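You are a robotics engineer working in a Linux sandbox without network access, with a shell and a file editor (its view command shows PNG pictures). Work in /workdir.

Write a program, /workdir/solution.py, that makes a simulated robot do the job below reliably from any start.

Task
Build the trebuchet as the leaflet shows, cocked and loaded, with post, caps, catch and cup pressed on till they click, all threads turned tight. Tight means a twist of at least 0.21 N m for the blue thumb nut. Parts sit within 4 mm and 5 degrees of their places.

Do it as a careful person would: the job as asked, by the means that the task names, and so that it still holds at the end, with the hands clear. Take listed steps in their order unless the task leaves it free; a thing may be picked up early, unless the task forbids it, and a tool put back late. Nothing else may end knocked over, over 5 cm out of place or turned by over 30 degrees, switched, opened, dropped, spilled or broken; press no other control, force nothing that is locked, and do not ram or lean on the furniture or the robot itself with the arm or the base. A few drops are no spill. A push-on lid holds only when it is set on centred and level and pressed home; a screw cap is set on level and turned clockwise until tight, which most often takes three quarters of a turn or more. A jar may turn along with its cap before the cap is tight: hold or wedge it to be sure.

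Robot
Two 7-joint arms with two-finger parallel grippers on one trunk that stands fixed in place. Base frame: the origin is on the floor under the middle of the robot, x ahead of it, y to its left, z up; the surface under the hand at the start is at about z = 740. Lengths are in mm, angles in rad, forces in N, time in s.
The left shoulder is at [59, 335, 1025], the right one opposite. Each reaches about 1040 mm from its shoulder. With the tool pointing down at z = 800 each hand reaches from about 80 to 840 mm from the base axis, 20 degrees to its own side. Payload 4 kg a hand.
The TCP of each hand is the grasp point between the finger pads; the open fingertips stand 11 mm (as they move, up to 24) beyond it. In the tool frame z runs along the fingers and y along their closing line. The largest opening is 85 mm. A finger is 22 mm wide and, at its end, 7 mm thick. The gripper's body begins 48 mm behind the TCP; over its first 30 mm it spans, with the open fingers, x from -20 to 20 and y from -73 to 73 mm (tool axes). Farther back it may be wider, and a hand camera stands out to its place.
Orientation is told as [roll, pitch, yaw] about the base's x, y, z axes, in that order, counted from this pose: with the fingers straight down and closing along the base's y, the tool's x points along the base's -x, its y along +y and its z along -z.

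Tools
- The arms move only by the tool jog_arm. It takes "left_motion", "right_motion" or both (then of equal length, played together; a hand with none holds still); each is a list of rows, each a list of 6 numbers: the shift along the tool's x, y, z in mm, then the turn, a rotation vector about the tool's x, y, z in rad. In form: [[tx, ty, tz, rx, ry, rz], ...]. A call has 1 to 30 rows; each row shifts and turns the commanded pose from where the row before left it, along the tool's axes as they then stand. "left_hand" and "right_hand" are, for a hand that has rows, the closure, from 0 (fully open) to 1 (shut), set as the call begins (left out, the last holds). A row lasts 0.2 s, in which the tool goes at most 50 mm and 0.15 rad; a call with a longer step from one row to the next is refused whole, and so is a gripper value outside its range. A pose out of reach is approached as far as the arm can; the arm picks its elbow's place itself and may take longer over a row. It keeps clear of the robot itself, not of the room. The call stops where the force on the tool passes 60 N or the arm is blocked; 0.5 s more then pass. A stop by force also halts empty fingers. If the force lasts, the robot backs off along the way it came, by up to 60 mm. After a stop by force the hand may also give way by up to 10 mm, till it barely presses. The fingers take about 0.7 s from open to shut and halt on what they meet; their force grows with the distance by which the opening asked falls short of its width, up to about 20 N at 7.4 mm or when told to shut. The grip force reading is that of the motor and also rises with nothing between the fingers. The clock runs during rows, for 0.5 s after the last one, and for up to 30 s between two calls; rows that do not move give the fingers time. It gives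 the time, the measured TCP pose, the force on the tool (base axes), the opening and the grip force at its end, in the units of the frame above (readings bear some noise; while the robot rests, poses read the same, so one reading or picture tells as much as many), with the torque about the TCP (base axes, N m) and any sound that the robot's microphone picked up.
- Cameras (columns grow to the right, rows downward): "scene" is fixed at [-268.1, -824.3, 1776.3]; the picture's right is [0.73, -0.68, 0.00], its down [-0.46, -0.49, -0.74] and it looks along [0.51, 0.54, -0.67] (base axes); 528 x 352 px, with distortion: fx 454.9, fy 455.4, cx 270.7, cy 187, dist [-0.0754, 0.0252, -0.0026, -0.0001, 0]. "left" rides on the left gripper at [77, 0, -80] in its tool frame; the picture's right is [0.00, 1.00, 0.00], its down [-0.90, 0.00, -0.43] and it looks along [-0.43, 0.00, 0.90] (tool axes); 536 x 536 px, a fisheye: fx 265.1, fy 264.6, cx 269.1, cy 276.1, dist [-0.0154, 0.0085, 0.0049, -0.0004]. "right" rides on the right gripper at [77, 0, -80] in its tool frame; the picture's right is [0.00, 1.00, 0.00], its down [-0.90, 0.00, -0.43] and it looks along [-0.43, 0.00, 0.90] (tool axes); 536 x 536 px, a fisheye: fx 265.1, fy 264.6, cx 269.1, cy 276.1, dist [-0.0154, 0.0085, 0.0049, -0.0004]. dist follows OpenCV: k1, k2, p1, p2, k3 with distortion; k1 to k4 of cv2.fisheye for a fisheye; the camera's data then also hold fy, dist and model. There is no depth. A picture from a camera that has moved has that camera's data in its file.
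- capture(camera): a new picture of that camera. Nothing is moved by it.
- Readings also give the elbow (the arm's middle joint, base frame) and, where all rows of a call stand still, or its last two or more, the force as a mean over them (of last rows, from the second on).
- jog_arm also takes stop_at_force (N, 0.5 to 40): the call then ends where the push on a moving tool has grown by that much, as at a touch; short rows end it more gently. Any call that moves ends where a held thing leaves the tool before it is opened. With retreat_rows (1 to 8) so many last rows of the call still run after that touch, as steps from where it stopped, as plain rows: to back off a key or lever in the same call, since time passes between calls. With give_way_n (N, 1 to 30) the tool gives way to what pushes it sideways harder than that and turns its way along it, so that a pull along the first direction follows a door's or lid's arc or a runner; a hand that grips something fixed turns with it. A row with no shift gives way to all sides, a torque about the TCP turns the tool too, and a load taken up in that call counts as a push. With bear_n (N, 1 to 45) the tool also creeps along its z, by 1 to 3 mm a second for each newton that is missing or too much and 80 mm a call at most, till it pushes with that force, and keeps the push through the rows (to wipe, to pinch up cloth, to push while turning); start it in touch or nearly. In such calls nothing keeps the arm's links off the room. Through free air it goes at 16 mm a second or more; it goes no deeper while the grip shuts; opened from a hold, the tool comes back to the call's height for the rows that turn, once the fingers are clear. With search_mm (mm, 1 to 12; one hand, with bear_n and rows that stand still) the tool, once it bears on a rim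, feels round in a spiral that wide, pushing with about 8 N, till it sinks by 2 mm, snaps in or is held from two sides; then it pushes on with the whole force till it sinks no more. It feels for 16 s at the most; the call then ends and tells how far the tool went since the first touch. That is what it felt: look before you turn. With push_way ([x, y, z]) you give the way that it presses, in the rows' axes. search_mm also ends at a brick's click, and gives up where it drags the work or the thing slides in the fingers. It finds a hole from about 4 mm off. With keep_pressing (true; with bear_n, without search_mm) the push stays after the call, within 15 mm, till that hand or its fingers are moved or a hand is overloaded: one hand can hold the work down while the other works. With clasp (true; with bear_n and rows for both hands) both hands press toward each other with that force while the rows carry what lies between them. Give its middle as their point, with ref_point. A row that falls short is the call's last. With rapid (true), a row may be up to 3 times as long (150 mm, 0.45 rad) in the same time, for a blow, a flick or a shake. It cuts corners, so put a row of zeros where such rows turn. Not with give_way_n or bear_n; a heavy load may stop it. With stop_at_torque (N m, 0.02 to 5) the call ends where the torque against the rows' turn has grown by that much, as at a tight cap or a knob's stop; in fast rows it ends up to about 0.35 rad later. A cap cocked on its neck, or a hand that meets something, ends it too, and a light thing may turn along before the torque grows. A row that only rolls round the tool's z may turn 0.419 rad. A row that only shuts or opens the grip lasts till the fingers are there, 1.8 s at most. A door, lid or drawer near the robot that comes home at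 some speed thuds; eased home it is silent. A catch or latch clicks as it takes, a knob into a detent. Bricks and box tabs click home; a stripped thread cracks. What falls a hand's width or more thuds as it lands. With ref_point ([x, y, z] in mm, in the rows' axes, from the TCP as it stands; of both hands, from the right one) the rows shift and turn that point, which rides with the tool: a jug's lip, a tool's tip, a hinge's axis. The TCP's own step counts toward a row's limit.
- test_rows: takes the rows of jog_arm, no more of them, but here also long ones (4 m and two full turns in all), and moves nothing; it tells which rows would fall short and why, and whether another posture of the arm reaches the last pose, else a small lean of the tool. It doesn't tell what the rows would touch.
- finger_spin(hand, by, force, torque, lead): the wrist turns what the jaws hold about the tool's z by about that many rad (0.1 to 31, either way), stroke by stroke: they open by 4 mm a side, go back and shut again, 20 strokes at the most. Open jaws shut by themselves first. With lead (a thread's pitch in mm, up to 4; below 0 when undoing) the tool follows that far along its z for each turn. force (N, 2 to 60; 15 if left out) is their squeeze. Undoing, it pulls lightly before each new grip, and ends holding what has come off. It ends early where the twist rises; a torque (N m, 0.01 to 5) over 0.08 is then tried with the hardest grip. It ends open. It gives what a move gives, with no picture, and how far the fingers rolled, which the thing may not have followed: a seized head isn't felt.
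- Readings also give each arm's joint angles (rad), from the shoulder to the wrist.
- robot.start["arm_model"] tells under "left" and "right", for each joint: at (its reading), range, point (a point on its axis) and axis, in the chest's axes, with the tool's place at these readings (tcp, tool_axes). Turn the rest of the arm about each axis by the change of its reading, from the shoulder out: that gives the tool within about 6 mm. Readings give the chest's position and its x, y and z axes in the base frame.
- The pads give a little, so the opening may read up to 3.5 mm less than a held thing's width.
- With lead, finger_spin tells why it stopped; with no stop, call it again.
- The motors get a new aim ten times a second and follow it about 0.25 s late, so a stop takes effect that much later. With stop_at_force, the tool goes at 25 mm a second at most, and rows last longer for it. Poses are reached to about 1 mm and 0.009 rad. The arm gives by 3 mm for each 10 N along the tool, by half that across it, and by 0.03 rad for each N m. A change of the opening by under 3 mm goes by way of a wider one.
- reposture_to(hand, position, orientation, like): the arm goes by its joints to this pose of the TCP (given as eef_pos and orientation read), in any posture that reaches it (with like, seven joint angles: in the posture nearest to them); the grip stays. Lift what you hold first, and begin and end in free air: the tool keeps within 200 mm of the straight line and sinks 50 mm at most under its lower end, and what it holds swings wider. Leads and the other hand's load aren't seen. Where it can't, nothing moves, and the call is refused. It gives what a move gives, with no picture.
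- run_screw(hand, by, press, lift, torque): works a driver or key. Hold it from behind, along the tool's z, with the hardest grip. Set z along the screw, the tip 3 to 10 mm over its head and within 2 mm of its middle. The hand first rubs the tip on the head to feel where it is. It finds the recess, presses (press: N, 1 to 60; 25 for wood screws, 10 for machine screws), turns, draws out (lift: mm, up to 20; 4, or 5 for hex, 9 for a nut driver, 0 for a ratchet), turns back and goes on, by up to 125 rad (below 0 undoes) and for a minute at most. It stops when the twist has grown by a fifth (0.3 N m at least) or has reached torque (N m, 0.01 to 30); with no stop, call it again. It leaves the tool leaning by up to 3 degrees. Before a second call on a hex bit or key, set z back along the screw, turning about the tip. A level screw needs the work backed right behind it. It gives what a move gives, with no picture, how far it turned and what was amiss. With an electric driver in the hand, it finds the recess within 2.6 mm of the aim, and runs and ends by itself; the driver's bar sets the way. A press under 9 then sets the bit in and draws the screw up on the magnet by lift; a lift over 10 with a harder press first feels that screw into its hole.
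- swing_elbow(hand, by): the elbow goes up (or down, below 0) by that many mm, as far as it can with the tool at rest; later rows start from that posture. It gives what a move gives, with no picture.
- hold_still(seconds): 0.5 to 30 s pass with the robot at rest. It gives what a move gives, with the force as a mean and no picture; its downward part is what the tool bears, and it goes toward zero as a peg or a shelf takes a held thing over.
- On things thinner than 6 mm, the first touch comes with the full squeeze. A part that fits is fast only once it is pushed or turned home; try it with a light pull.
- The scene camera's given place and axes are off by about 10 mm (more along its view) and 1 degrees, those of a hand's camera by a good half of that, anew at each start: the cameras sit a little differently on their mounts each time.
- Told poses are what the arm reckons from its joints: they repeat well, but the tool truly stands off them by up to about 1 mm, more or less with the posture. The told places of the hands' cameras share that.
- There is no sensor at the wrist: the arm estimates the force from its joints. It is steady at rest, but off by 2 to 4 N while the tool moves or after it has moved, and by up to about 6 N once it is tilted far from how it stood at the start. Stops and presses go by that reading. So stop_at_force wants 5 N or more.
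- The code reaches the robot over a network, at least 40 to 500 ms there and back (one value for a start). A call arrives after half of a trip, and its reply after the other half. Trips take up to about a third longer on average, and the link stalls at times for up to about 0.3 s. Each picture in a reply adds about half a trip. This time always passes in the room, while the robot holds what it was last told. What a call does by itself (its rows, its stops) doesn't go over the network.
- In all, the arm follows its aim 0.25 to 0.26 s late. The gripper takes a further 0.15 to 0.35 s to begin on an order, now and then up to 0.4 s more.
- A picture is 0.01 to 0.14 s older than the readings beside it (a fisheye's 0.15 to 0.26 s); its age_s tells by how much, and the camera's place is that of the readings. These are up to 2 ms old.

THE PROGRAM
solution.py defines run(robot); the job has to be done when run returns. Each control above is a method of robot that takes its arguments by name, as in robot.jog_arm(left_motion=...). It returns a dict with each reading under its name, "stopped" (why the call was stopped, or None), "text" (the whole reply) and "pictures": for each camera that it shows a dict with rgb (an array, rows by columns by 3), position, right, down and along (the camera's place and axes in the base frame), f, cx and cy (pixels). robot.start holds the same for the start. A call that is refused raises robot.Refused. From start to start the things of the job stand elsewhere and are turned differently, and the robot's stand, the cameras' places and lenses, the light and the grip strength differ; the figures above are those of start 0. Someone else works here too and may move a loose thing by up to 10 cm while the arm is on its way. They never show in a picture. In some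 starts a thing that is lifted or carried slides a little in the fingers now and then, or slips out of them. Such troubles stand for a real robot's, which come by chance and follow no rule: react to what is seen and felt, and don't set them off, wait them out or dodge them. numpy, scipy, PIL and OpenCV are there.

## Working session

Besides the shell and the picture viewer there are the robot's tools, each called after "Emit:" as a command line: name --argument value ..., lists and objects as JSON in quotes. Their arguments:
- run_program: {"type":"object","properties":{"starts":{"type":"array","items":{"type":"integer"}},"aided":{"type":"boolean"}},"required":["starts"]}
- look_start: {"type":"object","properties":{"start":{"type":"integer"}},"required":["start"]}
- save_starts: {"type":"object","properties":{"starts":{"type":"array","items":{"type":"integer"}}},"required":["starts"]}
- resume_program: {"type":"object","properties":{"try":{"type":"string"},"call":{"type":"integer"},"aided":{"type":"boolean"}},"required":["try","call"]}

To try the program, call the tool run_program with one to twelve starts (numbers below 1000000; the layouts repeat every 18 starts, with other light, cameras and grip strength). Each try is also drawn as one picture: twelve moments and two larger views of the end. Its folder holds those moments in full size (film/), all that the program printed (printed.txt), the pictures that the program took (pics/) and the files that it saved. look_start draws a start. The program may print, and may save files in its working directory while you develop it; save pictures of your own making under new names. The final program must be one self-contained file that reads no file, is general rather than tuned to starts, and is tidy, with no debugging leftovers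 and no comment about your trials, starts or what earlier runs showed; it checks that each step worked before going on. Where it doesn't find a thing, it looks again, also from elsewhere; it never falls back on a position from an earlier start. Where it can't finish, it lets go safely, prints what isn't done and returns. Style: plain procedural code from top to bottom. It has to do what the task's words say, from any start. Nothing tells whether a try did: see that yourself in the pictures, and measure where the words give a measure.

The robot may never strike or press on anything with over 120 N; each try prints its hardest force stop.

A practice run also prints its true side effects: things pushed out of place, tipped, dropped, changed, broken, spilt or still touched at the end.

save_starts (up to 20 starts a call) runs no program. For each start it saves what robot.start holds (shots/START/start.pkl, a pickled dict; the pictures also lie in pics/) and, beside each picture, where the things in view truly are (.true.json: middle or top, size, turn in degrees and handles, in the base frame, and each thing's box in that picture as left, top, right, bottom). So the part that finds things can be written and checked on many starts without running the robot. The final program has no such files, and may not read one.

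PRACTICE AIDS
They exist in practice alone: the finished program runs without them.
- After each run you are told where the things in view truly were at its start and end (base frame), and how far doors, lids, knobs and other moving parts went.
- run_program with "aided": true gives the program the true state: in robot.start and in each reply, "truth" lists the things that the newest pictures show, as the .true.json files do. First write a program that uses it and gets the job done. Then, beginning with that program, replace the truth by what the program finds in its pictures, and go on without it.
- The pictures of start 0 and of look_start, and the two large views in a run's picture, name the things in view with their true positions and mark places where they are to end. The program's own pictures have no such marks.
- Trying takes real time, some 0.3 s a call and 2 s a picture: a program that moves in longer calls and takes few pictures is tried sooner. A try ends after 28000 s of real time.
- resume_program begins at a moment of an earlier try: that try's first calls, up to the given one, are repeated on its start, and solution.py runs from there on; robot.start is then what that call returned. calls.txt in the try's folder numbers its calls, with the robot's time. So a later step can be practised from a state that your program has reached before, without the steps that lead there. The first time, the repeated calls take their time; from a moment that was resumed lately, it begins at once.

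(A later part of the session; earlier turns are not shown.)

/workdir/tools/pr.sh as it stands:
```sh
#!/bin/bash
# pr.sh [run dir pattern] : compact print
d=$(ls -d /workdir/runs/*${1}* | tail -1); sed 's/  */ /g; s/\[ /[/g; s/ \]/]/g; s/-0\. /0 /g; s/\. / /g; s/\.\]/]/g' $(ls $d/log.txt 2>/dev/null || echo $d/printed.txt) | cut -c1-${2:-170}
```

Emit:
run_program --starts '[58,62,72,73,74,75,77,78,79,83,85,87]' --aided true

```text
start 58: the program ran to its end; ended at 1060 s after 438 calls; force stops 0; side effects: none; picture: runs/032_start58/film.png
truly, at the start (base frame, mm): trebuchet base middle [519.0, -87.0, 759.0], turned -89.0 degrees; ballast block middle [398.0, -313.0, 755.0], turned 58.0 degrees; ballast block middle [427.0, -407.0, 755.0], turned -124.0 degrees; tower frame middle [593.0, 264.0, 830.0], turned -99.0 degrees; tower frame middle [662.0, 253.0, 830.0], turned -99.0 degrees; cross tie middle [465.0, 150.0, 744.0], turned -135.0 degrees; cross tie middle [416.0, 301.0, 744.0], turned -113.0 degrees; throwing arm middle [656.0, -78.0, 779.0], turned -90.0 degrees; counterweight disc middle [735.0, -436.0, 744.0], turned -140.0 degrees; counterweight disc middle [537.0, -528.0, 744.0], turned 53.0 degrees; counterweight disc middle [363.0, -235.0, 744.0], turned 37.0 degrees; contest ball middle [518.0, -359.0, 766.0], turned -137.0 degrees; bearing cap middle [399.0, -61.0, 747.0], turned 169.0 degrees; bearing cap middle [472.0, 412.0, 747.0], turned 130.0 degrees; catch post middle [420.0, 75.0, 817.0], turned 136.0 degrees; arm catch middle [390.0, -137.0, 754.0], turned -133.0 degrees
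truly, at the end (base frame, mm): trebuchet base middle [519.0, -87.0, 759.0], turned -89.0 degrees; ballast block middle [517.0, 60.0, 770.0], turned 92.0 degrees; ballast block middle [522.0, -233.0, 770.0], turned -89.0 degrees; tower frame middle [553.0, -36.0, 835.0], turned -89.0 degrees; tower frame middle [483.0, -37.0, 835.0], turned -89.0 degrees; cross tie middle [519.0, -88.0, 789.0], turned -179.0 degrees; cross tie middle [518.0, 14.0, 789.0], turned -179.0 degrees; throwing arm middle [519.0, -102.0, 928.0], turned -89.0 degrees; counterweight disc middle [517.0, 28.0, 935.0], turned 56.0 degrees; counterweight disc middle [516.0, 27.0, 926.0], turned -111.0 degrees; counterweight disc middle [517.0, 28.0, 917.0], turned -82.0 degrees; contest ball middle [522.0, -237.0, 954.0], turned 43.0 degrees; bearing cap middle [483.0, -37.0, 913.0], turned -89.0 degrees; bearing cap middle [554.0, -36.0, 913.0], turned -89.0 degrees; catch post middle [521.0, -182.0, 832.0], turned 90.0 degrees; arm catch middle [521.0, -182.0, 914.0], turned 91.0 degrees
The trebuchet is built.
real 1956 cpu 100 sim 1060.4 looks 86

start 62: the program ran to its end; ended at 1263 s after 510 calls; force stops 0; side effects: none; picture: runs/032_start62/film.png
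truly, at the start (base frame, mm): trebuchet base middle [571.0, 73.0, 759.0], turned -90.0 degrees; ballast block middle [725.0, -155.0, 755.0], turned -17.0 degrees; ballast block middle [379.0, -8.0, 755.0], turned -170.0 degrees; tower frame middle [607.0, 375.0, 830.0], turned -90.0 degrees; tower frame middle [677.0, 375.0, 830.0], turned -90.0 degrees; cross tie middle [539.0, 415.0, 744.0], turned -99.0 degrees; cross tie middle [430.0, 233.0, 744.0], turned 11.0 degrees; throwing arm middle [710.0, 40.0, 779.0], turned -87.0 degrees; counterweight disc middle [419.0, 70.0, 744.0], turned -111.0 degrees; counterweight disc middle [503.0, -161.0, 744.0], turned 8.0 degrees; counterweight disc middle [401.0, -373.0, 744.0], turned -141.0 degrees; contest ball middle [518.0, -379.0, 766.0], turned 163.0 degrees; bearing cap middle [663.0, 500.0, 747.0], turned -78.0 degrees; bearing cap middle [429.0, 137.0, 747.0], turned -87.0 degrees; catch post middle [429.0, 377.0, 817.0], turned -153.0 degrees; arm catch middle [410.0, 309.0, 754.0], turned -163.0 degrees
truly, at the end (base frame, mm): trebuchet base middle [571.0, 73.0, 759.0], turned -90.0 degrees; ballast block middle [571.0, 220.0, 770.0], turned -90.0 degrees; ballast block middle [571.0, -74.0, 770.0], turned -90.0 degrees; tower frame middle [536.0, 123.0, 835.0], turned -90.0 degrees; tower frame middle [607.0, 123.0, 835.0], turned -90.0 degrees; cross tie middle [571.0, 72.0, 789.0], turned 180.0 degrees; cross tie middle [571.0, 174.0, 789.0], turned 0.0 degrees; throwing arm middle [571.0, 57.0, 928.0], turned -90.0 degrees; counterweight disc middle [572.0, 187.0, 926.0], turned 142.0 degrees; counterweight disc middle [572.0, 187.0, 917.0], turned -107.0 degrees; counterweight disc middle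 [572.0, 188.0, 935.0], turned -46.0 degrees; contest ball middle [571.0, -78.0, 954.0], turned -18.0 degrees; bearing cap middle [607.0, 123.0, 913.0], turned -90.0 degrees; bearing cap middle [536.0, 123.0, 913.0], turned -91.0 degrees; catch post middle [571.0, -22.0, 832.0], turned -90.0 degrees; arm catch middle [571.0, -22.0, 914.0], turned -90.0 degrees
The trebuchet is built.
real 2349 cpu 127 sim 1262.5 looks 104

start 72: the program ran to its end; ended at 1029 s after 452 calls; force stops 0; side effects: none; picture: runs/032_start72/film.png
truly, at the start (base frame, mm): trebuchet base middle [470.0, -33.0, 759.0], turned -89.0 degrees; ballast block middle [547.0, -248.0, 755.0], turned 70.0 degrees; ballast block middle [349.0, -327.0, 755.0], turned -5.0 degrees; tower frame middle [527.0, 295.0, 830.0], turned -103.0 degrees; tower frame middle [595.0, 280.0, 830.0], turned -103.0 degrees; cross tie middle [337.0, 399.0, 744.0], turned 8.0 degrees; cross tie middle [308.0, 237.0, 744.0], turned -74.0 degrees; throwing arm middle [602.0, -53.0, 779.0], turned -90.0 degrees; counterweight disc middle [333.0, -479.0, 744.0], turned 98.0 degrees; counterweight disc middle [370.0, -398.0, 744.0], turned -68.0 degrees; counterweight disc middle [372.0, -244.0, 744.0], turned 93.0 degrees; contest ball middle [466.0, -378.0, 766.0], turned -111.0 degrees; bearing cap middle [578.0, 421.0, 747.0], turned -17.0 degrees; bearing cap middle [315.0, 55.0, 747.0], turned -86.0 degrees; catch post middle [336.0, 329.0, 817.0], turned 159.0 degrees; arm catch middle [400.0, 260.0, 754.0], turned 10.0 degrees
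truly, at the end (base frame, mm): trebuchet base middle [470.0, -32.0, 759.0], turned -89.0 degrees; ballast block middle [468.0, 114.0, 770.0], turned 91.0 degrees; ballast block middle [471.0, -179.0, 770.0], turned 91.0 degrees; tower frame middle [504.0, 19.0, 835.0], turned -89.0 degrees; tower frame middle [434.0, 18.0, 835.0], turned -89.0 degrees; cross tie middle [469.0, -33.0, 789.0], turned -179.0 degrees; cross tie middle [468.0, 69.0, 789.0], turned -179.0 degrees; throwing arm middle [470.0, -47.0, 928.0], turned -89.0 degrees; counterweight disc middle [468.0, 83.0, 935.0], turned -66.0 degrees; counterweight disc middle [468.0, 83.0, 926.0], turned 69.0 degrees; counterweight disc middle [468.0, 83.0, 917.0], turned -73.0 degrees; contest ball middle [473.0, -182.0, 954.0], turned 70.0 degrees; bearing cap middle [434.0, 18.0, 913.0], turned 91.0 degrees; bearing cap middle [504.0, 19.0, 913.0], turned 91.0 degrees; catch post middle [471.0, -127.0, 832.0], turned -90.0 degrees; arm catch middle [471.0, -127.0, 914.0], turned 91.0 degrees
The trebuchet is built.
real 1944 cpu 104 sim 1028.9 looks 88

start 73: the program ran to its end; ended at 1365 s after 610 calls; force stops 0; side effects: none; picture: runs/032_start73/film.png
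truly, at the start (base frame, mm): trebuchet base middle [557.0, -50.0, 759.0], turned -90.0 degrees; ballast block middle [446.0, -51.0, 755.0], turned 100.0 degrees; ballast block middle [426.0, -387.0, 755.0], turned -11.0 degrees; tower frame middle [574.0, 298.0, 830.0], turned -90.0 degrees; tower frame middle [644.0, 298.0, 830.0], turned -90.0 degrees; cross tie middle [484.0, 227.0, 744.0], turned -143.0 degrees; cross tie middle [438.0, 100.0, 744.0], turned -84.0 degrees; throwing arm middle [699.0, -9.0, 779.0], turned -88.0 degrees; counterweight disc middle [722.0, -350.0, 744.0], turned -97.0 degrees; counterweight disc middle [420.0, -171.0, 744.0], turned -1.0 degrees; counterweight disc middle [448.0, -271.0, 744.0], turned 116.0 degrees; contest ball middle [589.0, -413.0, 766.0], turned -51.0 degrees; bearing cap middle [476.0, 344.0, 747.0], turned -167.0 degrees; bearing cap middle [736.0, 169.0, 747.0], turned 29.0 degrees; catch post middle [441.0, 8.0, 817.0], turned 76.0 degrees; arm catch middle [533.0, 423.0, 754.0], turned -172.0 degrees
truly, at the end (base frame, mm): trebuchet base middle [557.0, -50.0, 759.0], turned -90.0 degrees; ballast block middle [557.0, 97.0, 770.0], turned -90.0 degrees; ballast block middle [558.0, -196.0, 770.0], turned 90.0 degrees; tower frame middle [592.0, 0.0, 835.0], turned -90.0 degrees; tower frame middle [522.0, 0.0, 835.0], turned -90.0 degrees; cross tie middle [557.0, 51.0, 789.0], turned 180.0 degrees; cross tie middle [557.0, -51.0, 789.0], turned 0.0 degrees; throwing arm middle [557.0, -65.0, 928.0], turned -90.0 degrees; counterweight disc middle [557.0, 65.0, 935.0], turned -88.0 degrees; counterweight disc middle [557.0, 64.0, 917.0], turned -122.0 degrees; counterweight disc middle [557.0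, 65.0, 926.0], turned 56.0 degrees; contest ball middle [558.0, -200.0, 954.0], turned 128.0 degrees; bearing cap middle [592.0, 0.0, 913.0], turned -90.0 degrees; bearing cap middle [522.0, 0.0, 913.0], turned 90.0 degrees; catch post middle [557.0, -145.0, 832.0], turned -91.0 degrees; arm catch middle [557.0, -145.0, 914.0], turned 90.0 degrees
The trebuchet is built.
real 2363 cpu 165 sim 1364.9 looks 119

start 74: the program ran to its end; ended at 1072 s after 428 calls; force stops 0; side effects: none; picture: runs/032_start74/film.png
truly, at the start (base frame, mm): trebuchet base middle [564.0, -58.0, 759.0], turned -91.0 degrees; ballast block middle [525.0, -438.0, 755.0], turned -12.0 degrees; ballast block middle [474.0, -296.0, 755.0], turned 112.0 degrees; tower frame middle [581.0, 272.0, 830.0], turned -97.0 degrees; tower frame middle [650.0, 264.0, 830.0], turned -97.0 degrees; cross tie middle [511.0, 425.0, 744.0], turned -7.0 degrees; cross tie middle [388.0, 254.0, 744.0], turned 124.0 degrees; throwing arm middle [708.0, -53.0, 779.0], turned -89.0 degrees; counterweight disc middle [431.0, -31.0, 744.0], turned -22.0 degrees; counterweight disc middle [708.0, -300.0, 744.0], turned 159.0 degrees; counterweight disc middle [573.0, -365.0, 744.0], turned 148.0 degrees; contest ball middle [414.0, -115.0, 766.0], turned 163.0 degrees; bearing cap middle [492.0, 255.0, 747.0], turned 141.0 degrees; bearing cap middle [799.0, 215.0, 747.0], turned 40.0 degrees; catch post middle [752.0, 348.0, 817.0], turned 98.0 degrees; arm catch middle [446.0, 132.0, 754.0], turned -112.0 degrees
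truly, at the end (base frame, mm): trebuchet base middle [564.0, -57.0, 759.0], turned -91.0 degrees; ballast block middle [568.0, 89.0, 770.0], turned 89.0 degrees; ballast block middle [561.0, -204.0, 770.0], turned -91.0 degrees; tower frame middle [600.0, -8.0, 835.0], turned -91.0 degrees; tower frame middle [530.0, -6.0, 835.0], turned -91.0 degrees; cross tie middle [566.0, 44.0, 789.0], turned -1.0 degrees; cross tie middle [564.0, -58.0, 789.0], turned 179.0 degrees; throwing arm middle [564.0, -73.0, 928.0], turned -91.0 degrees; counterweight disc middle [567.0, 57.0, 917.0], turned 172.0 degrees; counterweight disc middle [567.0, 57.0, 935.0], turned 97.0 degrees; counterweight disc middle [567.0, 57.0, 926.0], turned -138.0 degrees; contest ball middle [561.0, -208.0, 954.0], turned 71.0 degrees; bearing cap middle [600.0, -8.0, 913.0], turned -91.0 degrees; bearing cap middle [530.0, -6.0, 913.0], turned 89.0 degrees; catch post middle [562.0, -152.0, 832.0], turned 88.0 degrees; arm catch middle [562.0, -152.0, 914.0], turned 89.0 degrees
The trebuchet is built.
real 2113 cpu 108 sim 1071.8 looks 84

start 75: the program ran to its end; ended at 1116 s after 433 calls; force stops 0; side effects: none; picture: runs/032_start75/film.png
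truly, at the start (base frame, mm): trebuchet base middle [595.0, 8.0, 759.0], turned -86.0 degrees; ballast block middle [768.0, -166.0, 755.0], turned 36.0 degrees; ballast block middle [437.0, -362.0, 755.0], turned -151.0 degrees; tower frame middle [675.0, 363.0, 830.0], turned -75.0 degrees; tower frame middle [742.0, 381.0, 830.0], turned -75.0 degrees; cross tie middle [472.0, 281.0, 744.0], turned 51.0 degrees; cross tie middle [590.0, 404.0, 744.0], turned 89.0 degrees; throwing arm middle [745.0, 50.0, 779.0], turned -91.0 degrees; counterweight disc middle [476.0, -61.0, 744.0], turned 92.0 degrees; counterweight disc middle [613.0, -253.0, 744.0], turned -65.0 degrees; counterweight disc middle [788.0, -285.0, 744.0], turned -21.0 degrees; contest ball middle [710.0, -346.0, 766.0], turned 81.0 degrees; bearing cap middle [473.0, 387.0, 747.0], turned 110.0 degrees; bearing cap middle [445.0, 184.0, 747.0], turned -9.0 degrees; catch post middle [476.0, 84.0, 817.0], turned -39.0 degrees; arm catch middle [452.0, 4.0, 754.0], turned 18.0 degrees
truly, at the end (base frame, mm): trebuchet base middle [595.0, 8.0, 759.0], turned -86.0 degrees; ballast block middle [586.0, 154.0, 770.0], turned 93.0 degrees; ballast block middle [604.0, -138.0, 770.0], turned -86.0 degrees; tower frame middle [627.0, 60.0, 835.0], turned -86.0 degrees; tower frame middle [557.0, 55.0, 835.0], turned -86.0 degrees; cross tie middle [588.0, 108.0, 789.0], turned -176.0 degrees; cross tie middle [595.0, 7.0, 789.0], turned 3.0 degrees; throwing arm middle [596.0, -7.0, 928.0], turned -86.0 degrees; counterweight disc middle [587.0, 123.0, 917.0], turned -24.0 degrees; counterweight disc middle [586.0, 123.0, 926.0], turned -46.0 degrees; counterweight disc middle [587.0, 123.0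, 935.0], turned -17.0 degrees; contest ball middle [605.0, -142.0, 954.0], turned -96.0 degrees; bearing cap middle [627.0, 60.0, 913.0], turned 94.0 degrees; bearing cap middle [557.0, 55.0, 913.0], turned 94.0 degrees; catch post middle [601.0, -87.0, 832.0], turned -87.0 degrees; arm catch middle [601.0, -87.0, 914.0], turned -87.0 degrees
The trebuchet is built.
real 2058 cpu 99 sim 1115.7 looks 85

start 77: the program ran to its end; ended at 1049 s after 435 calls; force stops 0; side effects: none; picture: runs/032_start77/film.png
truly, at the start (base frame, mm): trebuchet base middle [592.0, -106.0, 759.0], turned -92.0 degrees; ballast block middle [547.0, -513.0, 755.0], turned -109.0 degrees; ballast block middle [476.0, -142.0, 755.0], turned -29.0 degrees; tower frame middle [658.0, 220.0, 830.0], turned -87.0 degrees; tower frame middle [728.0, 224.0, 830.0], turned -87.0 degrees; cross tie middle [557.0, 376.0, 744.0], turned -3.0 degrees; cross tie middle [519.0, 142.0, 744.0], turned -145.0 degrees; throwing arm middle [735.0, -113.0, 779.0], turned -92.0 degrees; counterweight disc middle [787.0, -507.0, 744.0], turned 150.0 degrees; counterweight disc middle [467.0, -489.0, 744.0], turned 77.0 degrees; counterweight disc middle [727.0, -331.0, 744.0], turned 108.0 degrees; contest ball middle [675.0, -470.0, 766.0], turned 147.0 degrees; bearing cap middle [440.0, -3.0, 747.0], turned 73.0 degrees; bearing cap middle [805.0, 160.0, 747.0], turned -131.0 degrees; catch post middle [690.0, 248.0, 827.0], turned 35.0 degrees; arm catch middle [511.0, 207.0, 754.0], turned 115.0 degrees
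truly, at the end (base frame, mm): trebuchet base middle [592.0, -106.0, 759.0], turned -92.0 degrees; ballast block middle [588.0, -253.0, 770.0], turned 88.0 degrees; ballast block middle [596.0, 40.0, 770.0], turned -92.0 degrees; tower frame middle [628.0, -57.0, 835.0], turned -92.0 degrees; tower frame middle [558.0, -55.0, 835.0], turned -92.0 degrees; cross tie middle [594.0, -5.0, 789.0], turned 179.0 degrees; cross tie middle [591.0, -107.0, 789.0], turned 179.0 degrees; throwing arm middle [591.0, -121.0, 928.0], turned -91.0 degrees; counterweight disc middle [594.0, 8.0, 935.0], turned -121.0 degrees; counterweight disc middle [594.0, 8.0, 926.0], turned -89.0 degrees; counterweight disc middle [594.0, 8.0, 917.0], turned 46.0 degrees; contest ball middle [588.0, -256.0, 954.0], turned -35.0 degrees; bearing cap middle [628.0, -57.0, 913.0], turned -92.0 degrees; bearing cap middle [558.0, -55.0, 913.0], turned -91.0 degrees; catch post middle [589.0, -201.0, 832.0], turned 89.0 degrees; arm catch middle [589.0, -201.0, 914.0], turned 89.0 degrees
The trebuchet is built.
real 1948 cpu 93 sim 1049.4 looks 84

start 78: the program ran to its end; ended at 1070 s after 429 calls; force stops 0; side effects: none; picture: runs/032_start78/film.png
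truly, at the start (base frame, mm): trebuchet base middle [645.0, 59.0, 759.0], turned -89.0 degrees; ballast block middle [625.0, -168.0, 755.0], turned 28.0 degrees; ballast block middle [545.0, -211.0, 755.0], turned -176.0 degrees; tower frame middle [708.0, 379.0, 830.0], turned -94.0 degrees; tower frame middle [778.0, 374.0, 830.0], turned -94.0 degrees; cross tie middle [511.0, 275.0, 744.0], turned -123.0 degrees; cross tie middle [510.0, -20.0, 744.0], turned 136.0 degrees; throwing arm middle [778.0, 74.0, 779.0], turned -91.0 degrees; counterweight disc middle [821.0, -139.0, 744.0], turned -45.0 degrees; counterweight disc middle [506.0, -113.0, 744.0], turned 131.0 degrees; counterweight disc middle [621.0, -308.0, 744.0], turned -37.0 degrees; contest ball middle [747.0, -184.0, 766.0], turned -79.0 degrees; bearing cap middle [697.0, 488.0, 747.0], turned 168.0 degrees; bearing cap middle [497.0, 466.0, 747.0], turned 167.0 degrees; catch post middle [537.0, 157.0, 817.0], turned -159.0 degrees; arm catch middle [597.0, 362.0, 754.0], turned 17.0 degrees
truly, at the end (base frame, mm): trebuchet base middle [645.0, 60.0, 759.0], turned -89.0 degrees; ballast block middle [642.0, 206.0, 770.0], turned 92.0 degrees; ballast block middle [647.0, -87.0, 770.0], turned -88.0 degrees; tower frame middle [609.0, 109.0, 835.0], turned -89.0 degrees; tower frame middle [679.0, 110.0, 835.0], turned -89.0 degrees; cross tie middle [645.0, 58.0, 789.0], turned 1.0 degrees; cross tie middle [643.0, 161.0, 789.0], turned -179.0 degrees; throwing arm middle [645.0, 45.0, 928.0], turned -88.0 degrees; counterweight disc middle [641.0, 175.0, 935.0], turned 2.0 degrees; counterweight disc middle [642.0, 174.0, 917.0], turned 14.0 degrees; counterweight disc middle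 [641.0, 175.0, 926.0], turned -37.0 degrees; contest ball middle [649.0, -90.0, 954.0], turned -18.0 degrees; bearing cap middle [609.0, 109.0, 913.0], turned -89.0 degrees; bearing cap middle [679.0, 110.0, 913.0], turned -88.0 degrees; catch post middle [647.0, -35.0, 832.0], turned -88.0 degrees; arm catch middle [647.0, -35.0, 914.0], turned 91.0 degrees
The trebuchet is built.
real 1978 cpu 103 sim 1070.1 looks 87

start 79: the program ran to its end; ended at 1925 s after 860 calls; force stops 0; side effects: none; picture: runs/032_start79/film.png
truly, at the start (base frame, mm): trebuchet base middle [589.0, -103.0, 759.0], turned -94.0 degrees; ballast block middle [493.0, -392.0, 755.0], turned -15.0 degrees; ballast block middle [595.0, -333.0, 755.0], turned 11.0 degrees; tower frame middle [683.0, 255.0, 830.0], turned -100.0 degrees; tower frame middle [752.0, 243.0, 830.0], turned -100.0 degrees; cross tie middle [480.0, 153.0, 744.0], turned 153.0 degrees; cross tie middle [481.0, 27.0, 744.0], turned 84.0 degrees; throwing arm middle [749.0, -78.0, 779.0], turned -89.0 degrees; counterweight disc middle [773.0, -434.0, 744.0], turned -74.0 degrees; counterweight disc middle [454.0, -494.0, 744.0], turned -79.0 degrees; counterweight disc middle [465.0, -134.0, 744.0], turned -174.0 degrees; contest ball middle [555.0, -501.0, 766.0], turned -142.0 degrees; bearing cap middle [573.0, 244.0, 747.0], turned 64.0 degrees; bearing cap middle [629.0, 415.0, 747.0], turned -136.0 degrees; catch post middle [493.0, 223.0, 817.0], turned -43.0 degrees; arm catch middle [568.0, 179.0, 754.0], turned -90.0 degrees
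truly, at the end (base frame, mm): trebuchet base middle [578.0, -184.0, 759.0], turned -87.0 degrees; ballast block middle [586.0, -330.0, 770.0], turned 93.0 degrees; ballast block middle [570.0, -37.0, 770.0], turned 93.0 degrees; tower frame middle [541.0, -135.0, 835.0], turned -87.0 degrees; tower frame middle [610.0, -131.0, 835.0], turned -87.0 degrees; cross tie middle [579.0, -184.0, 789.0], turned 3.0 degrees; cross tie middle [573.0, -82.0, 789.0], turned -177.0 degrees; throwing arm middle [749.0, -78.0, 779.0], turned -89.0 degrees; counterweight disc middle [773.0, -434.0, 744.0], turned -74.0 degrees; counterweight disc middle [454.0, -494.0, 744.0], turned -79.0 degrees; counterweight disc middle [465.0, -134.0, 744.0], turned -174.0 degrees; contest ball middle [555.0, -501.0, 766.0], turned -142.0 degrees; bearing cap middle [573.0, 244.0, 747.0], turned 64.0 degrees; bearing cap middle [629.0, 415.0, 747.0], turned -136.0 degrees; catch post middle [565.0, -162.0, 796.0], turned 160.0 degrees; arm catch middle [568.0, 179.0, 754.0], turned -90.0 degrees
Not done: post, arm, catch, cap, cap, disc, disc, disc, nut, cup, ball
real 3143 cpu 324 sim 1924.7 looks 193

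start 83: the program ran to its end; ended at 1007 s after 428 calls; force stops 0; side effects: none; picture: runs/032_start83/film.png
truly, at the start (base frame, mm): trebuchet base middle [507.0, 0.0, 759.0], turned -90.0 degrees; ballast block middle [437.0, -358.0, 755.0], turned 118.0 degrees; ballast block middle [346.0, -18.0, 755.0], turned 1.0 degrees; tower frame middle [553.0, 344.0, 830.0], turned -90.0 degrees; tower frame middle [623.0, 345.0, 830.0], turned -90.0 degrees; cross tie middle [407.0, 268.0, 744.0], turned 167.0 degrees; cross tie middle [440.0, 352.0, 744.0], turned 87.0 degrees; throwing arm middle [637.0, 77.0, 778.0], turned 91.0 degrees; counterweight disc middle [539.0, -413.0, 744.0], turned 105.0 degrees; counterweight disc middle [542.0, -232.0, 744.0], turned -7.0 degrees; counterweight disc middle [626.0, -158.0, 744.0], turned -123.0 degrees; contest ball middle [699.0, -265.0, 766.0], turned -156.0 degrees; bearing cap middle [392.0, 77.0, 747.0], turned 163.0 degrees; bearing cap middle [731.0, 299.0, 747.0], turned 3.0 degrees; catch post middle [362.0, 124.0, 817.0], turned -3.0 degrees; arm catch middle [366.0, 346.0, 754.0], turned -152.0 degrees
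truly, at the end (base frame, mm): trebuchet base middle [507.0, 0.0, 759.0], turned -90.0 degrees; ballast block middle [507.0, 147.0, 770.0], turned 90.0 degrees; ballast block middle [507.0, -146.0, 770.0], turned -90.0 degrees; tower frame middle [472.0, 50.0, 835.0], turned -90.0 degrees; tower frame middle [542.0, 50.0, 835.0], turned -90.0 degrees; cross tie middle [507.0, -1.0, 789.0], turned 0.0 degrees; cross tie middle [507.0, 101.0, 789.0], turned 180.0 degrees; throwing arm middle [507.0, -15.0, 928.0], turned -90.0 degrees; counterweight disc middle [507.0, 115.0, 926.0], turned -60.0 degrees; counterweight disc middle [507.0, 115.0, 917.0], turned 143.0 degrees; counterweight disc middle [507.0, 115.0, 935.0], turned 13.0 degrees; contest ball middle [508.0, -150.0, 954.0], turned 23.0 degrees; bearing cap middle [472.0, 50.0, 913.0], turned 89.0 degrees; bearing cap middle [542.0, 50.0, 913.0], turned -90.0 degrees; catch post middle [507.0, -95.0, 832.0], turned 91.0 degrees; arm catch middle [507.0, -95.0, 914.0], turned -90.0 degrees
The trebuchet is built.
real 1968 cpu 102 sim 1007.2 looks 85

start 85: the program ran to its end; ended at 1016 s after 431 calls; force stops 0; side effects: none; picture: runs/032_start85/film.png
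truly, at the start (base frame, mm): trebuchet base middle [566.0, 16.0, 759.0], turned -92.0 degrees; ballast block middle [390.0, -342.0, 755.0], turned -45.0 degrees; ballast block middle [455.0, 6.0, 755.0], turned 164.0 degrees; tower frame middle [605.0, 332.0, 830.0], turned -90.0 degrees; tower frame middle [675.0, 333.0, 830.0], turned -90.0 degrees; cross tie middle [478.0, 396.0, 744.0], turned 53.0 degrees; cross tie middle [433.0, 250.0, 744.0], turned -29.0 degrees; throwing arm middle [706.0, 39.0, 779.0], turned 88.0 degrees; counterweight disc middle [403.0, -202.0, 744.0], turned 154.0 degrees; counterweight disc middle [478.0, -393.0, 744.0], turned -25.0 degrees; counterweight disc middle [449.0, -73.0, 744.0], turned -15.0 degrees; contest ball middle [488.0, -231.0, 766.0], turned 92.0 degrees; bearing cap middle [795.0, 279.0, 747.0], turned -172.0 degrees; bearing cap middle [520.0, 254.0, 747.0], turned 45.0 degrees; catch post middle [754.0, 239.0, 817.0], turned 102.0 degrees; arm catch middle [397.0, 26.0, 754.0], turned -104.0 degrees
truly, at the end (base frame, mm): trebuchet base middle [566.0, 16.0, 759.0], turned -92.0 degrees; ballast block middle [571.0, 162.0, 770.0], turned 88.0 degrees; ballast block middle [560.0, -131.0, 770.0], turned -92.0 degrees; tower frame middle [532.0, 67.0, 835.0], turned -92.0 degrees; tower frame middle [603.0, 65.0, 835.0], turned -92.0 degrees; cross tie middle [569.0, 117.0, 789.0], turned 178.0 degrees; cross tie middle [566.0, 15.0, 789.0], turned 178.0 degrees; throwing arm middle [565.0, 1.0, 928.0], turned -92.0 degrees; counterweight disc middle [569.0, 131.0, 917.0], turned 32.0 degrees; counterweight disc middle [568.0, 131.0, 935.0], turned -12.0 degrees; counterweight disc middle [568.0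, 130.0, 926.0], turned -155.0 degrees; contest ball middle [561.0, -134.0, 954.0], turned -106.0 degrees; bearing cap middle [532.0, 67.0, 913.0], turned 88.0 degrees; bearing cap middle [603.0, 65.0, 913.0], turned 87.0 degrees; catch post middle [562.0, -79.0, 832.0], turned 87.0 degrees; arm catch middle [562.0, -79.0, 914.0], turned 88.0 degrees
The trebuchet is built.
real 1924 cpu 93 sim 1015.9 looks 85

start 87: the program ran to its end; ended at 1108 s after 469 calls; force stops 0; side effects: none; picture: runs/032_start87/film.png
truly, at the start (base frame, mm): trebuchet base middle [611.0, -82.0, 759.0], turned -89.0 degrees; ballast block middle [797.0, -451.0, 755.0], turned 173.0 degrees; ballast block middle [520.0, -444.0, 755.0], turned -152.0 degrees; tower frame middle [591.0, 278.0, 830.0], turned -80.0 degrees; tower frame middle [660.0, 290.0, 830.0], turned -80.0 degrees; cross tie middle [502.0, 381.0, 744.0], turned 109.0 degrees; cross tie middle [483.0, 107.0, 744.0], turned 121.0 degrees; throwing arm middle [747.0, -45.0, 779.0], turned -88.0 degrees; counterweight disc middle [772.0, -293.0, 744.0], turned 143.0 degrees; counterweight disc middle [590.0, -328.0, 744.0], turned -131.0 degrees; counterweight disc middle [666.0, -303.0, 744.0], turned 13.0 degrees; contest ball middle [508.0, -298.0, 766.0], turned -93.0 degrees; bearing cap middle [439.0, 346.0, 747.0], turned 179.0 degrees; bearing cap middle [460.0, 191.0, 747.0], turned -105.0 degrees; catch post middle [623.0, 124.0, 817.0], turned 85.0 degrees; arm catch middle [440.0, 262.0, 754.0], turned 145.0 degrees
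truly, at the end (base frame, mm): trebuchet base middle [611.0, -82.0, 759.0], turned -89.0 degrees; ballast block middle [609.0, 66.0, 770.0], turned -90.0 degrees; ballast block middle [613.0, -228.0, 770.0], turned -89.0 degrees; tower frame middle [645.0, -31.0, 835.0], turned 91.0 degrees; tower frame middle [575.0, -32.0, 835.0], turned -89.0 degrees; cross tie middle [610.0, 19.0, 789.0], turned 0.0 degrees; cross tie middle [611.0, -82.0, 789.0], turned 0.0 degrees; throwing arm middle [612.0, -97.0, 928.0], turned -90.0 degrees; counterweight disc middle [612.0, 33.0, 935.0], turned 174.0 degrees; counterweight disc middle [611.0, 33.0, 926.0], turned 110.0 degrees; counterweight disc middle [611.0, 33.0, 917.0], turned -122.0 degrees; contest ball middle [611.0, -232.0, 954.0], turned 87.0 degrees; bearing cap middle [574.0, -32.0, 913.0], turned 91.0 degrees; bearing cap middle [645.0, -31.0, 913.0], turned -90.0 degrees; catch post middle [612.0, -177.0, 832.0], turned 90.0 degrees; arm catch middle [612.0, -177.0, 914.0], turned 91.0 degrees
The trebuchet is built.
real 2029 cpu 115 sim 1108.5 looks 93
```

```bash
cd /workdir; tools/pr.sh 032_start79 165 | awk '/TAKE post/{f=1} f' | grep -v 'down free' | head -60
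```

```text
[536s c223 v47] TAKE post right cost0.3 w16 tips[0 3.6 113.5] [490.8 221.4 877.1] y47 t15.0 
[545s c227 v48] judge post 1 1 q0.54 [492.5 222.7 740] y-44 t0.0 err[-0.5 -0.3 0.3]
[558s c234 v49] taken 15.9 [-0.5 0 0.4]
[562s c235 v49] > jog_arm {} stopped in row 13 (right hand): the held thing left the tool; the commanded pose is now the measured one
[562s c235 v49] PUT False
[593s c250 v52] judge post 3 10 q0.22 [513.9 118.1 763.3] y-101 t90.0 err[-2.8 2 -16.7] tilt66
[593s c250 v52] judge post 3 10 q0.77 [517.5 108.8 748.8] y-92 t65.5 err[-0.4 0.1 0.7] tilt66
[593s c250 v52] SEEK None
[593s c250 v52] TAKE post right cost5.1 w16 tips[-2.3 0 48.8] [549.6 67.1 793.3] y110 t24.1 
[613s c255 v53] judge post 1 1 q0.89 [518.1 108.7 748.2] y-87 t64.8 err[0.3 0.5 1.1] tilt66
[626s c262 v54] taken 15.9 [-0.4 0 0.3]
[640s c266 v55] inhand s0.79 [1.9 -0.3 1.1] [-0.8 0.2 0.7] err[-0.4 -6.5 -0.4] tilt8
[645s c268 v55] down TOUCH [0.3 2.1 11.4] r0.9 F [2.5 1.8 -0.7]
[647s c269 v55] press 8 {} [0.2 -0.2 -1.5] F [-0.3 1.6 6.9]
[649s c270 v55] press 13 {} [-0.4 -0.2 -1.8] F [-2 0.7 10.7]
[650s c271 v55] press 17 {} [0.1 -0.8 -2.1] F [-1.3 1.2 14.8]
[655s c274 v56] inhand s0.82 [0.9 -0.6 0.5] [-1.9 0.2 -1.2] err[0 -5.4 0.4] tilt6
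[660s c276 v56] down TOUCH [0.1 1 11.4] r0.9 F [3.6 0.4 -1.6]
[662s c277 v56] press 8 {} [-0.1 -0.6 -2.7] F [0.6 -0.5 5.7]
[664s c278 v56] press 13 {} [0.3 -1 -4.7] F [-0.8 -1.1 8.5]
[665s c279 v56] > jog_arm {'bear_n': 17} heard: snap
[665s c279 v56] press 17 {} [-0.4 -2.1 -4.3] F [-2 -3.3 15.1]
[692s c293 v59] judge post 3 6 q0.54 [583.1 -196.6 755.3] y86 t0.0 err[0.1 0.4 0.6]
[692s c293 v59] judge post 3 6 q0.53 [583.4 -196.6 755.8] y86 t0.2 err[0.1 0.4 1]
[692s c293 v59] judge post 3 10 q0.34 [583.1 -196.6 777.3] y86 t0.0 err[0.1 0.4 22.6]
[692s c293 v59] judge post 3 10 q0.33 [583.5 -196.1 775.6] y86 t0.6 err[0 0.3 20.9]
[692s c293 v59] SEEK None
[692s c293 v59] TAKE post right cost0.0 w16 tips[0 0 113] [583 -196.6 892.8] y-4 t0.0 
[712s c297 v60] judge post 1 1 q0.48 [583 -196.6 755.3] y-94 t0.0 err[0 0.4 0.6]
[726s c304 v61] taken 17.6 [0.2 0 0.1]
[730s c307 v62] TRUTH ballast block [579 -256 821] 86.0 4
[730s c307 v62] TRUTH ballast block [598 36 799] 87.0 4
[730s c307 v62] TRUTH tower frame [557 -53 872] -94.0 4
[730s c307 v62] TRUTH tower frame [627 -57 871] -94.0 4
[730s c307 v62] TRUTH cross tie [588 -110 830] -3.0 4
[730s c307 v62] TRUTH cross tie [595 -8 822] 177.0 4
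[730s c307 v62] inhand s0.79 [0.4 -0.4 -0] [-3.8 -1 0.6] err[-0.5 0.2 0.4] tilt4
[730s c307 v62] base NOFIT err[1.7 9.2 -38.9] tilt4
[730s c307 v62] PUT False
[735s c310 v63] inhand s0.77 [0.5 -0.4 -0] [-4.1 -1 0.7] err[-0.4 0.1 0.4] tilt4
[742s c312 v63] down TOUCH [0.2 -0.9 1.3] r0.7 F [2.8 0 -11.3]
[768s c326 v66] judge base 3 10 q0.39 [590.3 -102.8 740] y-93 t0.0 err[0.3 0.2 2.1]
[768s c326 v66] SEEK_BASE None
[768s c326 v66] TAKE post right cost0.4 w16 tips[0 0 113] [582.7 -196.7 894] y175 t0.0 
[776s c329 v67] judge post 1 1 q0.68 [583.9 -197.2 756.6] y86 t0.0 err[-1.1 0.8 1.8]
[789s c336 v68] taken 15.9 [0.1 0 -0.8]
[793s c339 v69] TRUTH ballast block [579 -256 796] 87.0 5
[793s c339 v69] inhand s0.39 [0.7 0.2 1.4] [-0.3 -0.3 -2] err[1.9 6.8 23.4] tilt5
[793s c339 v69] base NOFIT err[4.5 8.6 -11.9] tilt5
[793s c339 v69] PUT False
[798s c342 v70] TRUTH trebuchet base [586 -115 773] -93.0 5
[798s c342 v70] TRUTH ballast block [579 -260 796] 87.0 5
[798s c342 v70] inhand s0.37 [0.6 0.2 1.4] [-0.2 -0.5 -2] err[1.5 6.4 23] tilt5
[803s c344 v70] down TOUCH [-0.4 0.3 24.3] r0.2 F [-0.7 -3.3 -6.1]
[805s c345 v70] press 8 {} [0.5 -0.7 -1.2] F [-2.4 -5.8 -2.6]
[808s c348 v71] TRUTH trebuchet base [590 -107 766] -95.0 2
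[808s c348 v71] inhand s0.66 [-0.2 -0.2 3.6] [1.5 0.3 -0.8] err[1.2 -0.2 22.4] tilt2
[812s c350 v71] down TOUCH [1.6 -2.5 29.9] r0.4 F [1.1 1.3 -9.9]
[814s c351 v71] press 8 {} [0.8 -3.9 -6.5] F [0.3 -3.8 -5.4]
[817s c354 v72] TRUTH trebuchet base [590 -113 769] -94.0 3
```

```bash
cd /workdir; for s in 58 62 72 73 74 75 77 78 83 85 87; do tools/odd.sh 032_start$s 130 | grep -v 'real built' | head -32; done
```

```text
== 032_start58
[27s c3 v0] > reposture_to {'hand': 'right', 'position': [330, -450, 1060], 'orientation': [0, 0, -0.7], 'like': [-0.4, 0.1, 0, 1.
[202s c83 v21] down TOUCH [0 0.4 5.4] r0.2 F [-0.9 1.3 -2.3] <block
[1009s c408 v81] down TOUCH [0.5 0.4 7.5] r0.3 F [0.2 1.1 2.8] <cup
== 032_start62
[22s c2 v0] > reposture_to {'hand': 'left', 'position': [330, 450, 1060], 'orientation': [0, 0, 0.7], 'like': [-0.4, 0.1, 0, 1.8, 
[438s c198 v44] judge post 1 1 q0.39 [570.5 -21.7 755.2] y-90 t0.3 err[-0.6 -0.1 0.4]
[503s c232 v51] inhand s0.71 [0.1 -0.3 2.8] [-0.3 -0.2 -0] err[-1 0 -3.7] <catch
[602s c283 v61] NOT TAKEN 52.1  <disc
[688s c321 v68] > jog_arm {'stop_at_force': 6} stopped in row 14 (left hand): the held thing left the tool; the commanded pose is 
[688s c321 v68] down TOUCH [0.4 0.1 18.7] r0.2 F [1.2 1.4 -0.3] <disc
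[688s c321 v68] PUT False <disc
[701s c329 v70] judge disc 2 1 q0.66 [572.7 186.8 921.7] y-120 t0.1 err[0.7 -0.2 0.2]
[701s c329 v70] judge disc 2 13 q0.71 [572.5 187 921.9] y-121 t2.3 err[0.6 -0.1 0.4]
[730s c342 v72] NOT TAKEN 51.6  <disc
[750s c354 v74] NOT TAKEN 51.6  <disc
[756s c357 v75] judge disc 1 1 q0.08 [399.3 -370.5 740] y-135 t0.0 err[-11.7 -11.5 0.5]
[756s c357 v75] NOT TAKEN 51.6  <disc
[779s c368 v78] SEEK None <disc
[797s c376 v80] > jog_arm {'right_hand': 1.0} stopped in row 1 (right hand): the held thing left the tool; the commanded pose is n
[803s c380 v80] NOT TAKEN 51.1  <disc
[808s c383 v81] judge disc 1 1 q0.09 [410.4 -358.8 740] y165 t0.0 err[-20.6 -4.8 0.5]
[808s c383 v81] NOT TAKEN 51.1  <disc
[831s c395 v83] NOT TAKEN 51.1  <disc
[853s c406 v86] SEEK None <disc
[884s c420 v89] inhand s0.60 [0.4 -0.8 0.3] [-2.1 -4 -0.7] err[-0.8 -2.5 -1.3] <disc
[1208s c481 v99] down TOUCH [-0.2 0.1 9.8] r0.3 F [1 -0.5 2.3] <cup
[1246s c502 v103] inhand s0.72 [0.3 0.2 -7.2] [0.1 -0.1 -0] err[0.8 -1.5 0.2] <ball
== 032_start72
[198s c89 v22] > reposture_to {'hand': 'right', 'position': [330, -450, 1060], 'orientation': [0, 0, -0.7], 'like': [-0.4, 0.1, 0,
[302s c149 v34] TAKE tie left cost10.7 w14.0 tips[-24 0 4.6] [367.4 402.8 768.3] y8 t15.0 RELAY [336 176 740] y180 t0.0
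[708s c377 v76] down TOUCH [0.4 0.7 7.6] r0.3 F [0.4 -0.9 1.3] <nut
[982s c423 v83] down TOUCH [0.5 -0.3 6.8] r0.3 F [-0.3 -0.1 -0.3] <cup
== 032_start73
[165s c69 v18] > reposture_to {'hand': 'right', 'position': [330, -450, 1060], 'orientation': [0, 0, -0.7], 'like': [-0.4, 0.1, 0,
[196s c85 v21] down TOUCH [0.2 -0.1 10.2] r0.2 F [-0.4 -0.2 -3.3] <block
[236s c111 v26] down TOUCH [-0.4 0.1 21.8] r0.2 F [-0.2 0.4 -0.5] <tower
[314s c157 v35] down TOUCH [0.3 -0.3 14.3] r0.2 F [-0.8 -0.1 1.6] <tie
[434s c226 v47] > jog_arm {} stopped in row 9 (left hand): the held thing left the tool; the commanded pose is now the measured on
[434s c226 v47] PUT False <arm
[457s c240 v50] judge arm 3 10 q0.05 [686.5 139.4 816.5] y93 t0.0 err[-0.5 147.2 10.3]
[457s c240 v50] judge arm 3 10 q0.10 [686.4 134.9 808.9] y93 t6.9 err[-3.6 143.8 2.9]
[457s c240 v50] SEEK None <arm
[532s c272 v56] > jog_arm {} stopped in row 13 (left hand): the held thing left the tool; the commanded pose is now the measured o
[532s c272 v56] PUT False <catch
[555s c286 v59] judge catch 3 10 q0.27 [483.8 391.5 763.3] y52 t63.1 err[2.9 -14.3 6.9] tilt121
[555s c286 v59] judge catch 3 10 q0.30 [481.6 389.7 758.4] y45 t68.1 err[0.1 -17.6 3] tilt121
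[555s c286 v59] judge catch 3 10 q0.32 [487.4 386.1 775.3] y79 t63.1 err[9 -14.3 18.9] tilt121
[555s c286 v59] judge catch 3 10 q0.44 [482.5 386.9 767.5] y77 t60.5 err[3.9 -12.6 10.4] tilt121
[555s c286 v59] SEEK None <catch
[555s c286 v59] TAKE catch left cost12.9 w22.6 tips[0 5.3 8.8] [492.9 381.7 781.6] y-11 t18.6 RELAY [446.3 -88 758.7] y90 t90.0
[579s c289 v60] judge catch 1 1 q0.24 [481.4 387.9 767.5] y-102 t60.5 err[2.8 -11.3 10.4] tilt121
[579s c289 v60] judge catch 1 9 q0.21 [487.4 395.6 740] y147 t0.0 err[-3.6 -2.4 4.3] tilt121
[599s c300 v63] SEEK None <catch
[599s c300 v63] NOT TAKEN 84.8  <catch
[599s c300 v63] TAKE catch left cost15.3 w37.5 tips[-1.9 0 9.3] [481 400.3 773.2] y-10 t13.0 RELAY [478.1 186.1 751.2] y-18 t90.0
[642s c319 v66] TAKE catch right cost10.0 w37.5 tips[-2.1 0 9.5] [459.9 167.9 769.6] y45 t45.0 RELAY [468 176 740] y0 t0.0
[666s c330 v68] > jog_arm {} stopped in row 8 (right hand): the held thing left the tool; the commanded pose is now the measured o
[670s c333 v68] NOT TAKEN 49.6  <catch
[670s c333 v68] TAKE catch left cost10.0 w37.5 tips[2.1 0 9.5] [458.8 168 769.6] y-135 t45.0 RELAY [468 176 740] y90 t0.0
[719s c354 v71] > reposture_to {'hand': 'left', 'position': [330, 450, 1060], 'orientation': [0, 0, 0.7], 'like': [-0.4, 0.1, 0, 1
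[893s c450 v89] > jog_arm {} stopped in row 3 (right hand): the held thing left the tool; the commanded pose is now the measured o
[893s c450 v89] PUT False <disc
[913s c464 v92] SEEK None <disc
[942s c478 v95] inhand s0.65 [0.1 0.2 1] [0.7 -3.4 0.1] err[-0.4 -0.9 -0.9] <disc
== 032_start74
[160s c63 v17] down TOUCH [-0.7 -0.7 6.4] r0.2 F [-0.8 1.5 -2.6] <block
[220s c91 v22] > reposture_to {'hand': 'right', 'position': [330, -450, 1060], 'orientation': [0, 0, -0.7], 'like': [-0.4, 0.1, 0,
[432s c199 v42] judge post 1 1 q0.44 [562 -152.1 755.2] y-92 t0.1 err[0.2 -0.1 0.4]
[624s c297 v61] inhand s0.79 [0.2 1 0.1] [2.5 -0.6 -0.2] err[0.1 -0.2 0.1] <disc
== 032_start75
[242s c102 v25] inhand s0.67 [0 0.3 20] [0.4 -0.1 -0.1] err[0 -0.4 0.5] <tower
[248s c104 v25] down TOUCH [0.1 0.2 22] r0.5 F [0.3 -2.2 0.3] <tower
[252s c108 v26] inhand s0.66 [-0.4 0.3 19.8] [0.8 -0.1 -0] err[0.4 0.3 0.6] <tower
[431s c195 v42] down TOUCH [-0.4 0.4 18.6] r0.3 F [-0.4 -0.5 0.1] <post
[441s c202 v43] judge post 1 1 q0.43 [600.3 -87 755.2] y-87 t0.2 err[-0.4 -0.2 0.4]
== 032_start77
[26s c3 v0] > reposture_to {'hand': 'right', 'position': [330, -450, 1060], 'orientation': [0, 0, -0.7], 'like': [-0.4, 0.1, 0, 1.
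== 032_start78
[178s c72 v19] judge block 1 1 q0.00 [623.9 -168.7 769.7] y-149 t0.0 err[-23.1 -81.7 -15.2]
[178s c72 v19] judge block 1 8 q0.38 [540.6 -172.5 740] y-1 t0.0 err[8.6 -2.5 -0.1]
[178s c72 v19] NOT TAKEN 42.0  <block
[183s c75 v20] judge block 1 1 q0.23 [541.4 -172.2 769.7] y162 t0.0 err[9.4 -2.2 -0.1]
[183s c75 v20] NOT TAKEN 42.0  <block
[212s c90 v23] down TOUCH [0 0 6] r0.2 F [-0.3 -1 -1.9] <block
[444s c214 v47] inhand s0.92 [0.1 -0.8 0] [-3 -0.1 -0.7] err[0 1.5 -0.4] tilt3 <arm
[494s c242 v52] judge catch 1 1 q0.43 [647.4 -34.4 900] y-90 t0.1 err[0.4 0.5 0.3]
[659s c318 v67] inhand s0.99 [3.5 -0.1 2.3] [0.1 -10 0.2] err[-0.6 -1 -0.4] tilt2 <disc
== 032_start83
[202s c89 v22] > reposture_to {'hand': 'right', 'position': [330, -450, 1060], 'orientation': [0, 0, -0.7], 'like': [-0.4, 0.1, 0,
[339s c166 v37] down TOUCH [0.5 -0.1 14.1] r0.1 F [1.2 -1.4 3.1] <tie
[665s c345 v71] judge disc 1 1 q0.41 [506.9 115.5 930.7] y-108 t0.1 err[-0.1 -0.5 0.2]
[956s c398 v80] down TOUCH [0.4 0.6 7.3] r0.4 F [-1.7 2.7 1.1] <cup
== 032_start85
[380s c194 v42] judge post 1 1 q0.44 [562.6 -78.7 755.2] y-93 t0.2 err[0.9 0.2 0.4]
[544s c282 v59] NOT TAKEN 51.9  <disc
== 032_start87
[185s c80 v21] inhand s0.94 [-1.8 0.4 1.6] [0.1 -2.6 -0.6] err[0.2 -1.3 -1.6] <block
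[208s c89 v22] > reposture_to {'hand': 'right', 'position': [330, -450, 1060], 'orientation': [0, 0, -0.7], 'like': [-0.4, 0.1, 0,
[492s c246 v52] BACK_OFF False <cap
[492s c246 v52] NOT TAKEN 26.7  <cap
[506s c250 v53] judge cap 1 1 q0.00 [460.7 192.6 740] y-101 t0.0 err[14.7 66.6 0.4]
[506s c250 v53] NOT TAKEN 46.5  <cap
[1009s c412 v82] > jog_arm {} stopped in row 2 (right hand): the held thing left the tool; the commanded pose is now the measured 
[1009s c412 v82] PUT False <cup
[1030s c426 v85] SEEK None <cup
[1095s c461 v92] inhand s0.75 [-0.1 0.3 -1.2] [0.1 2.5 -0] err[0.5 1.4 0.9] <ball
```

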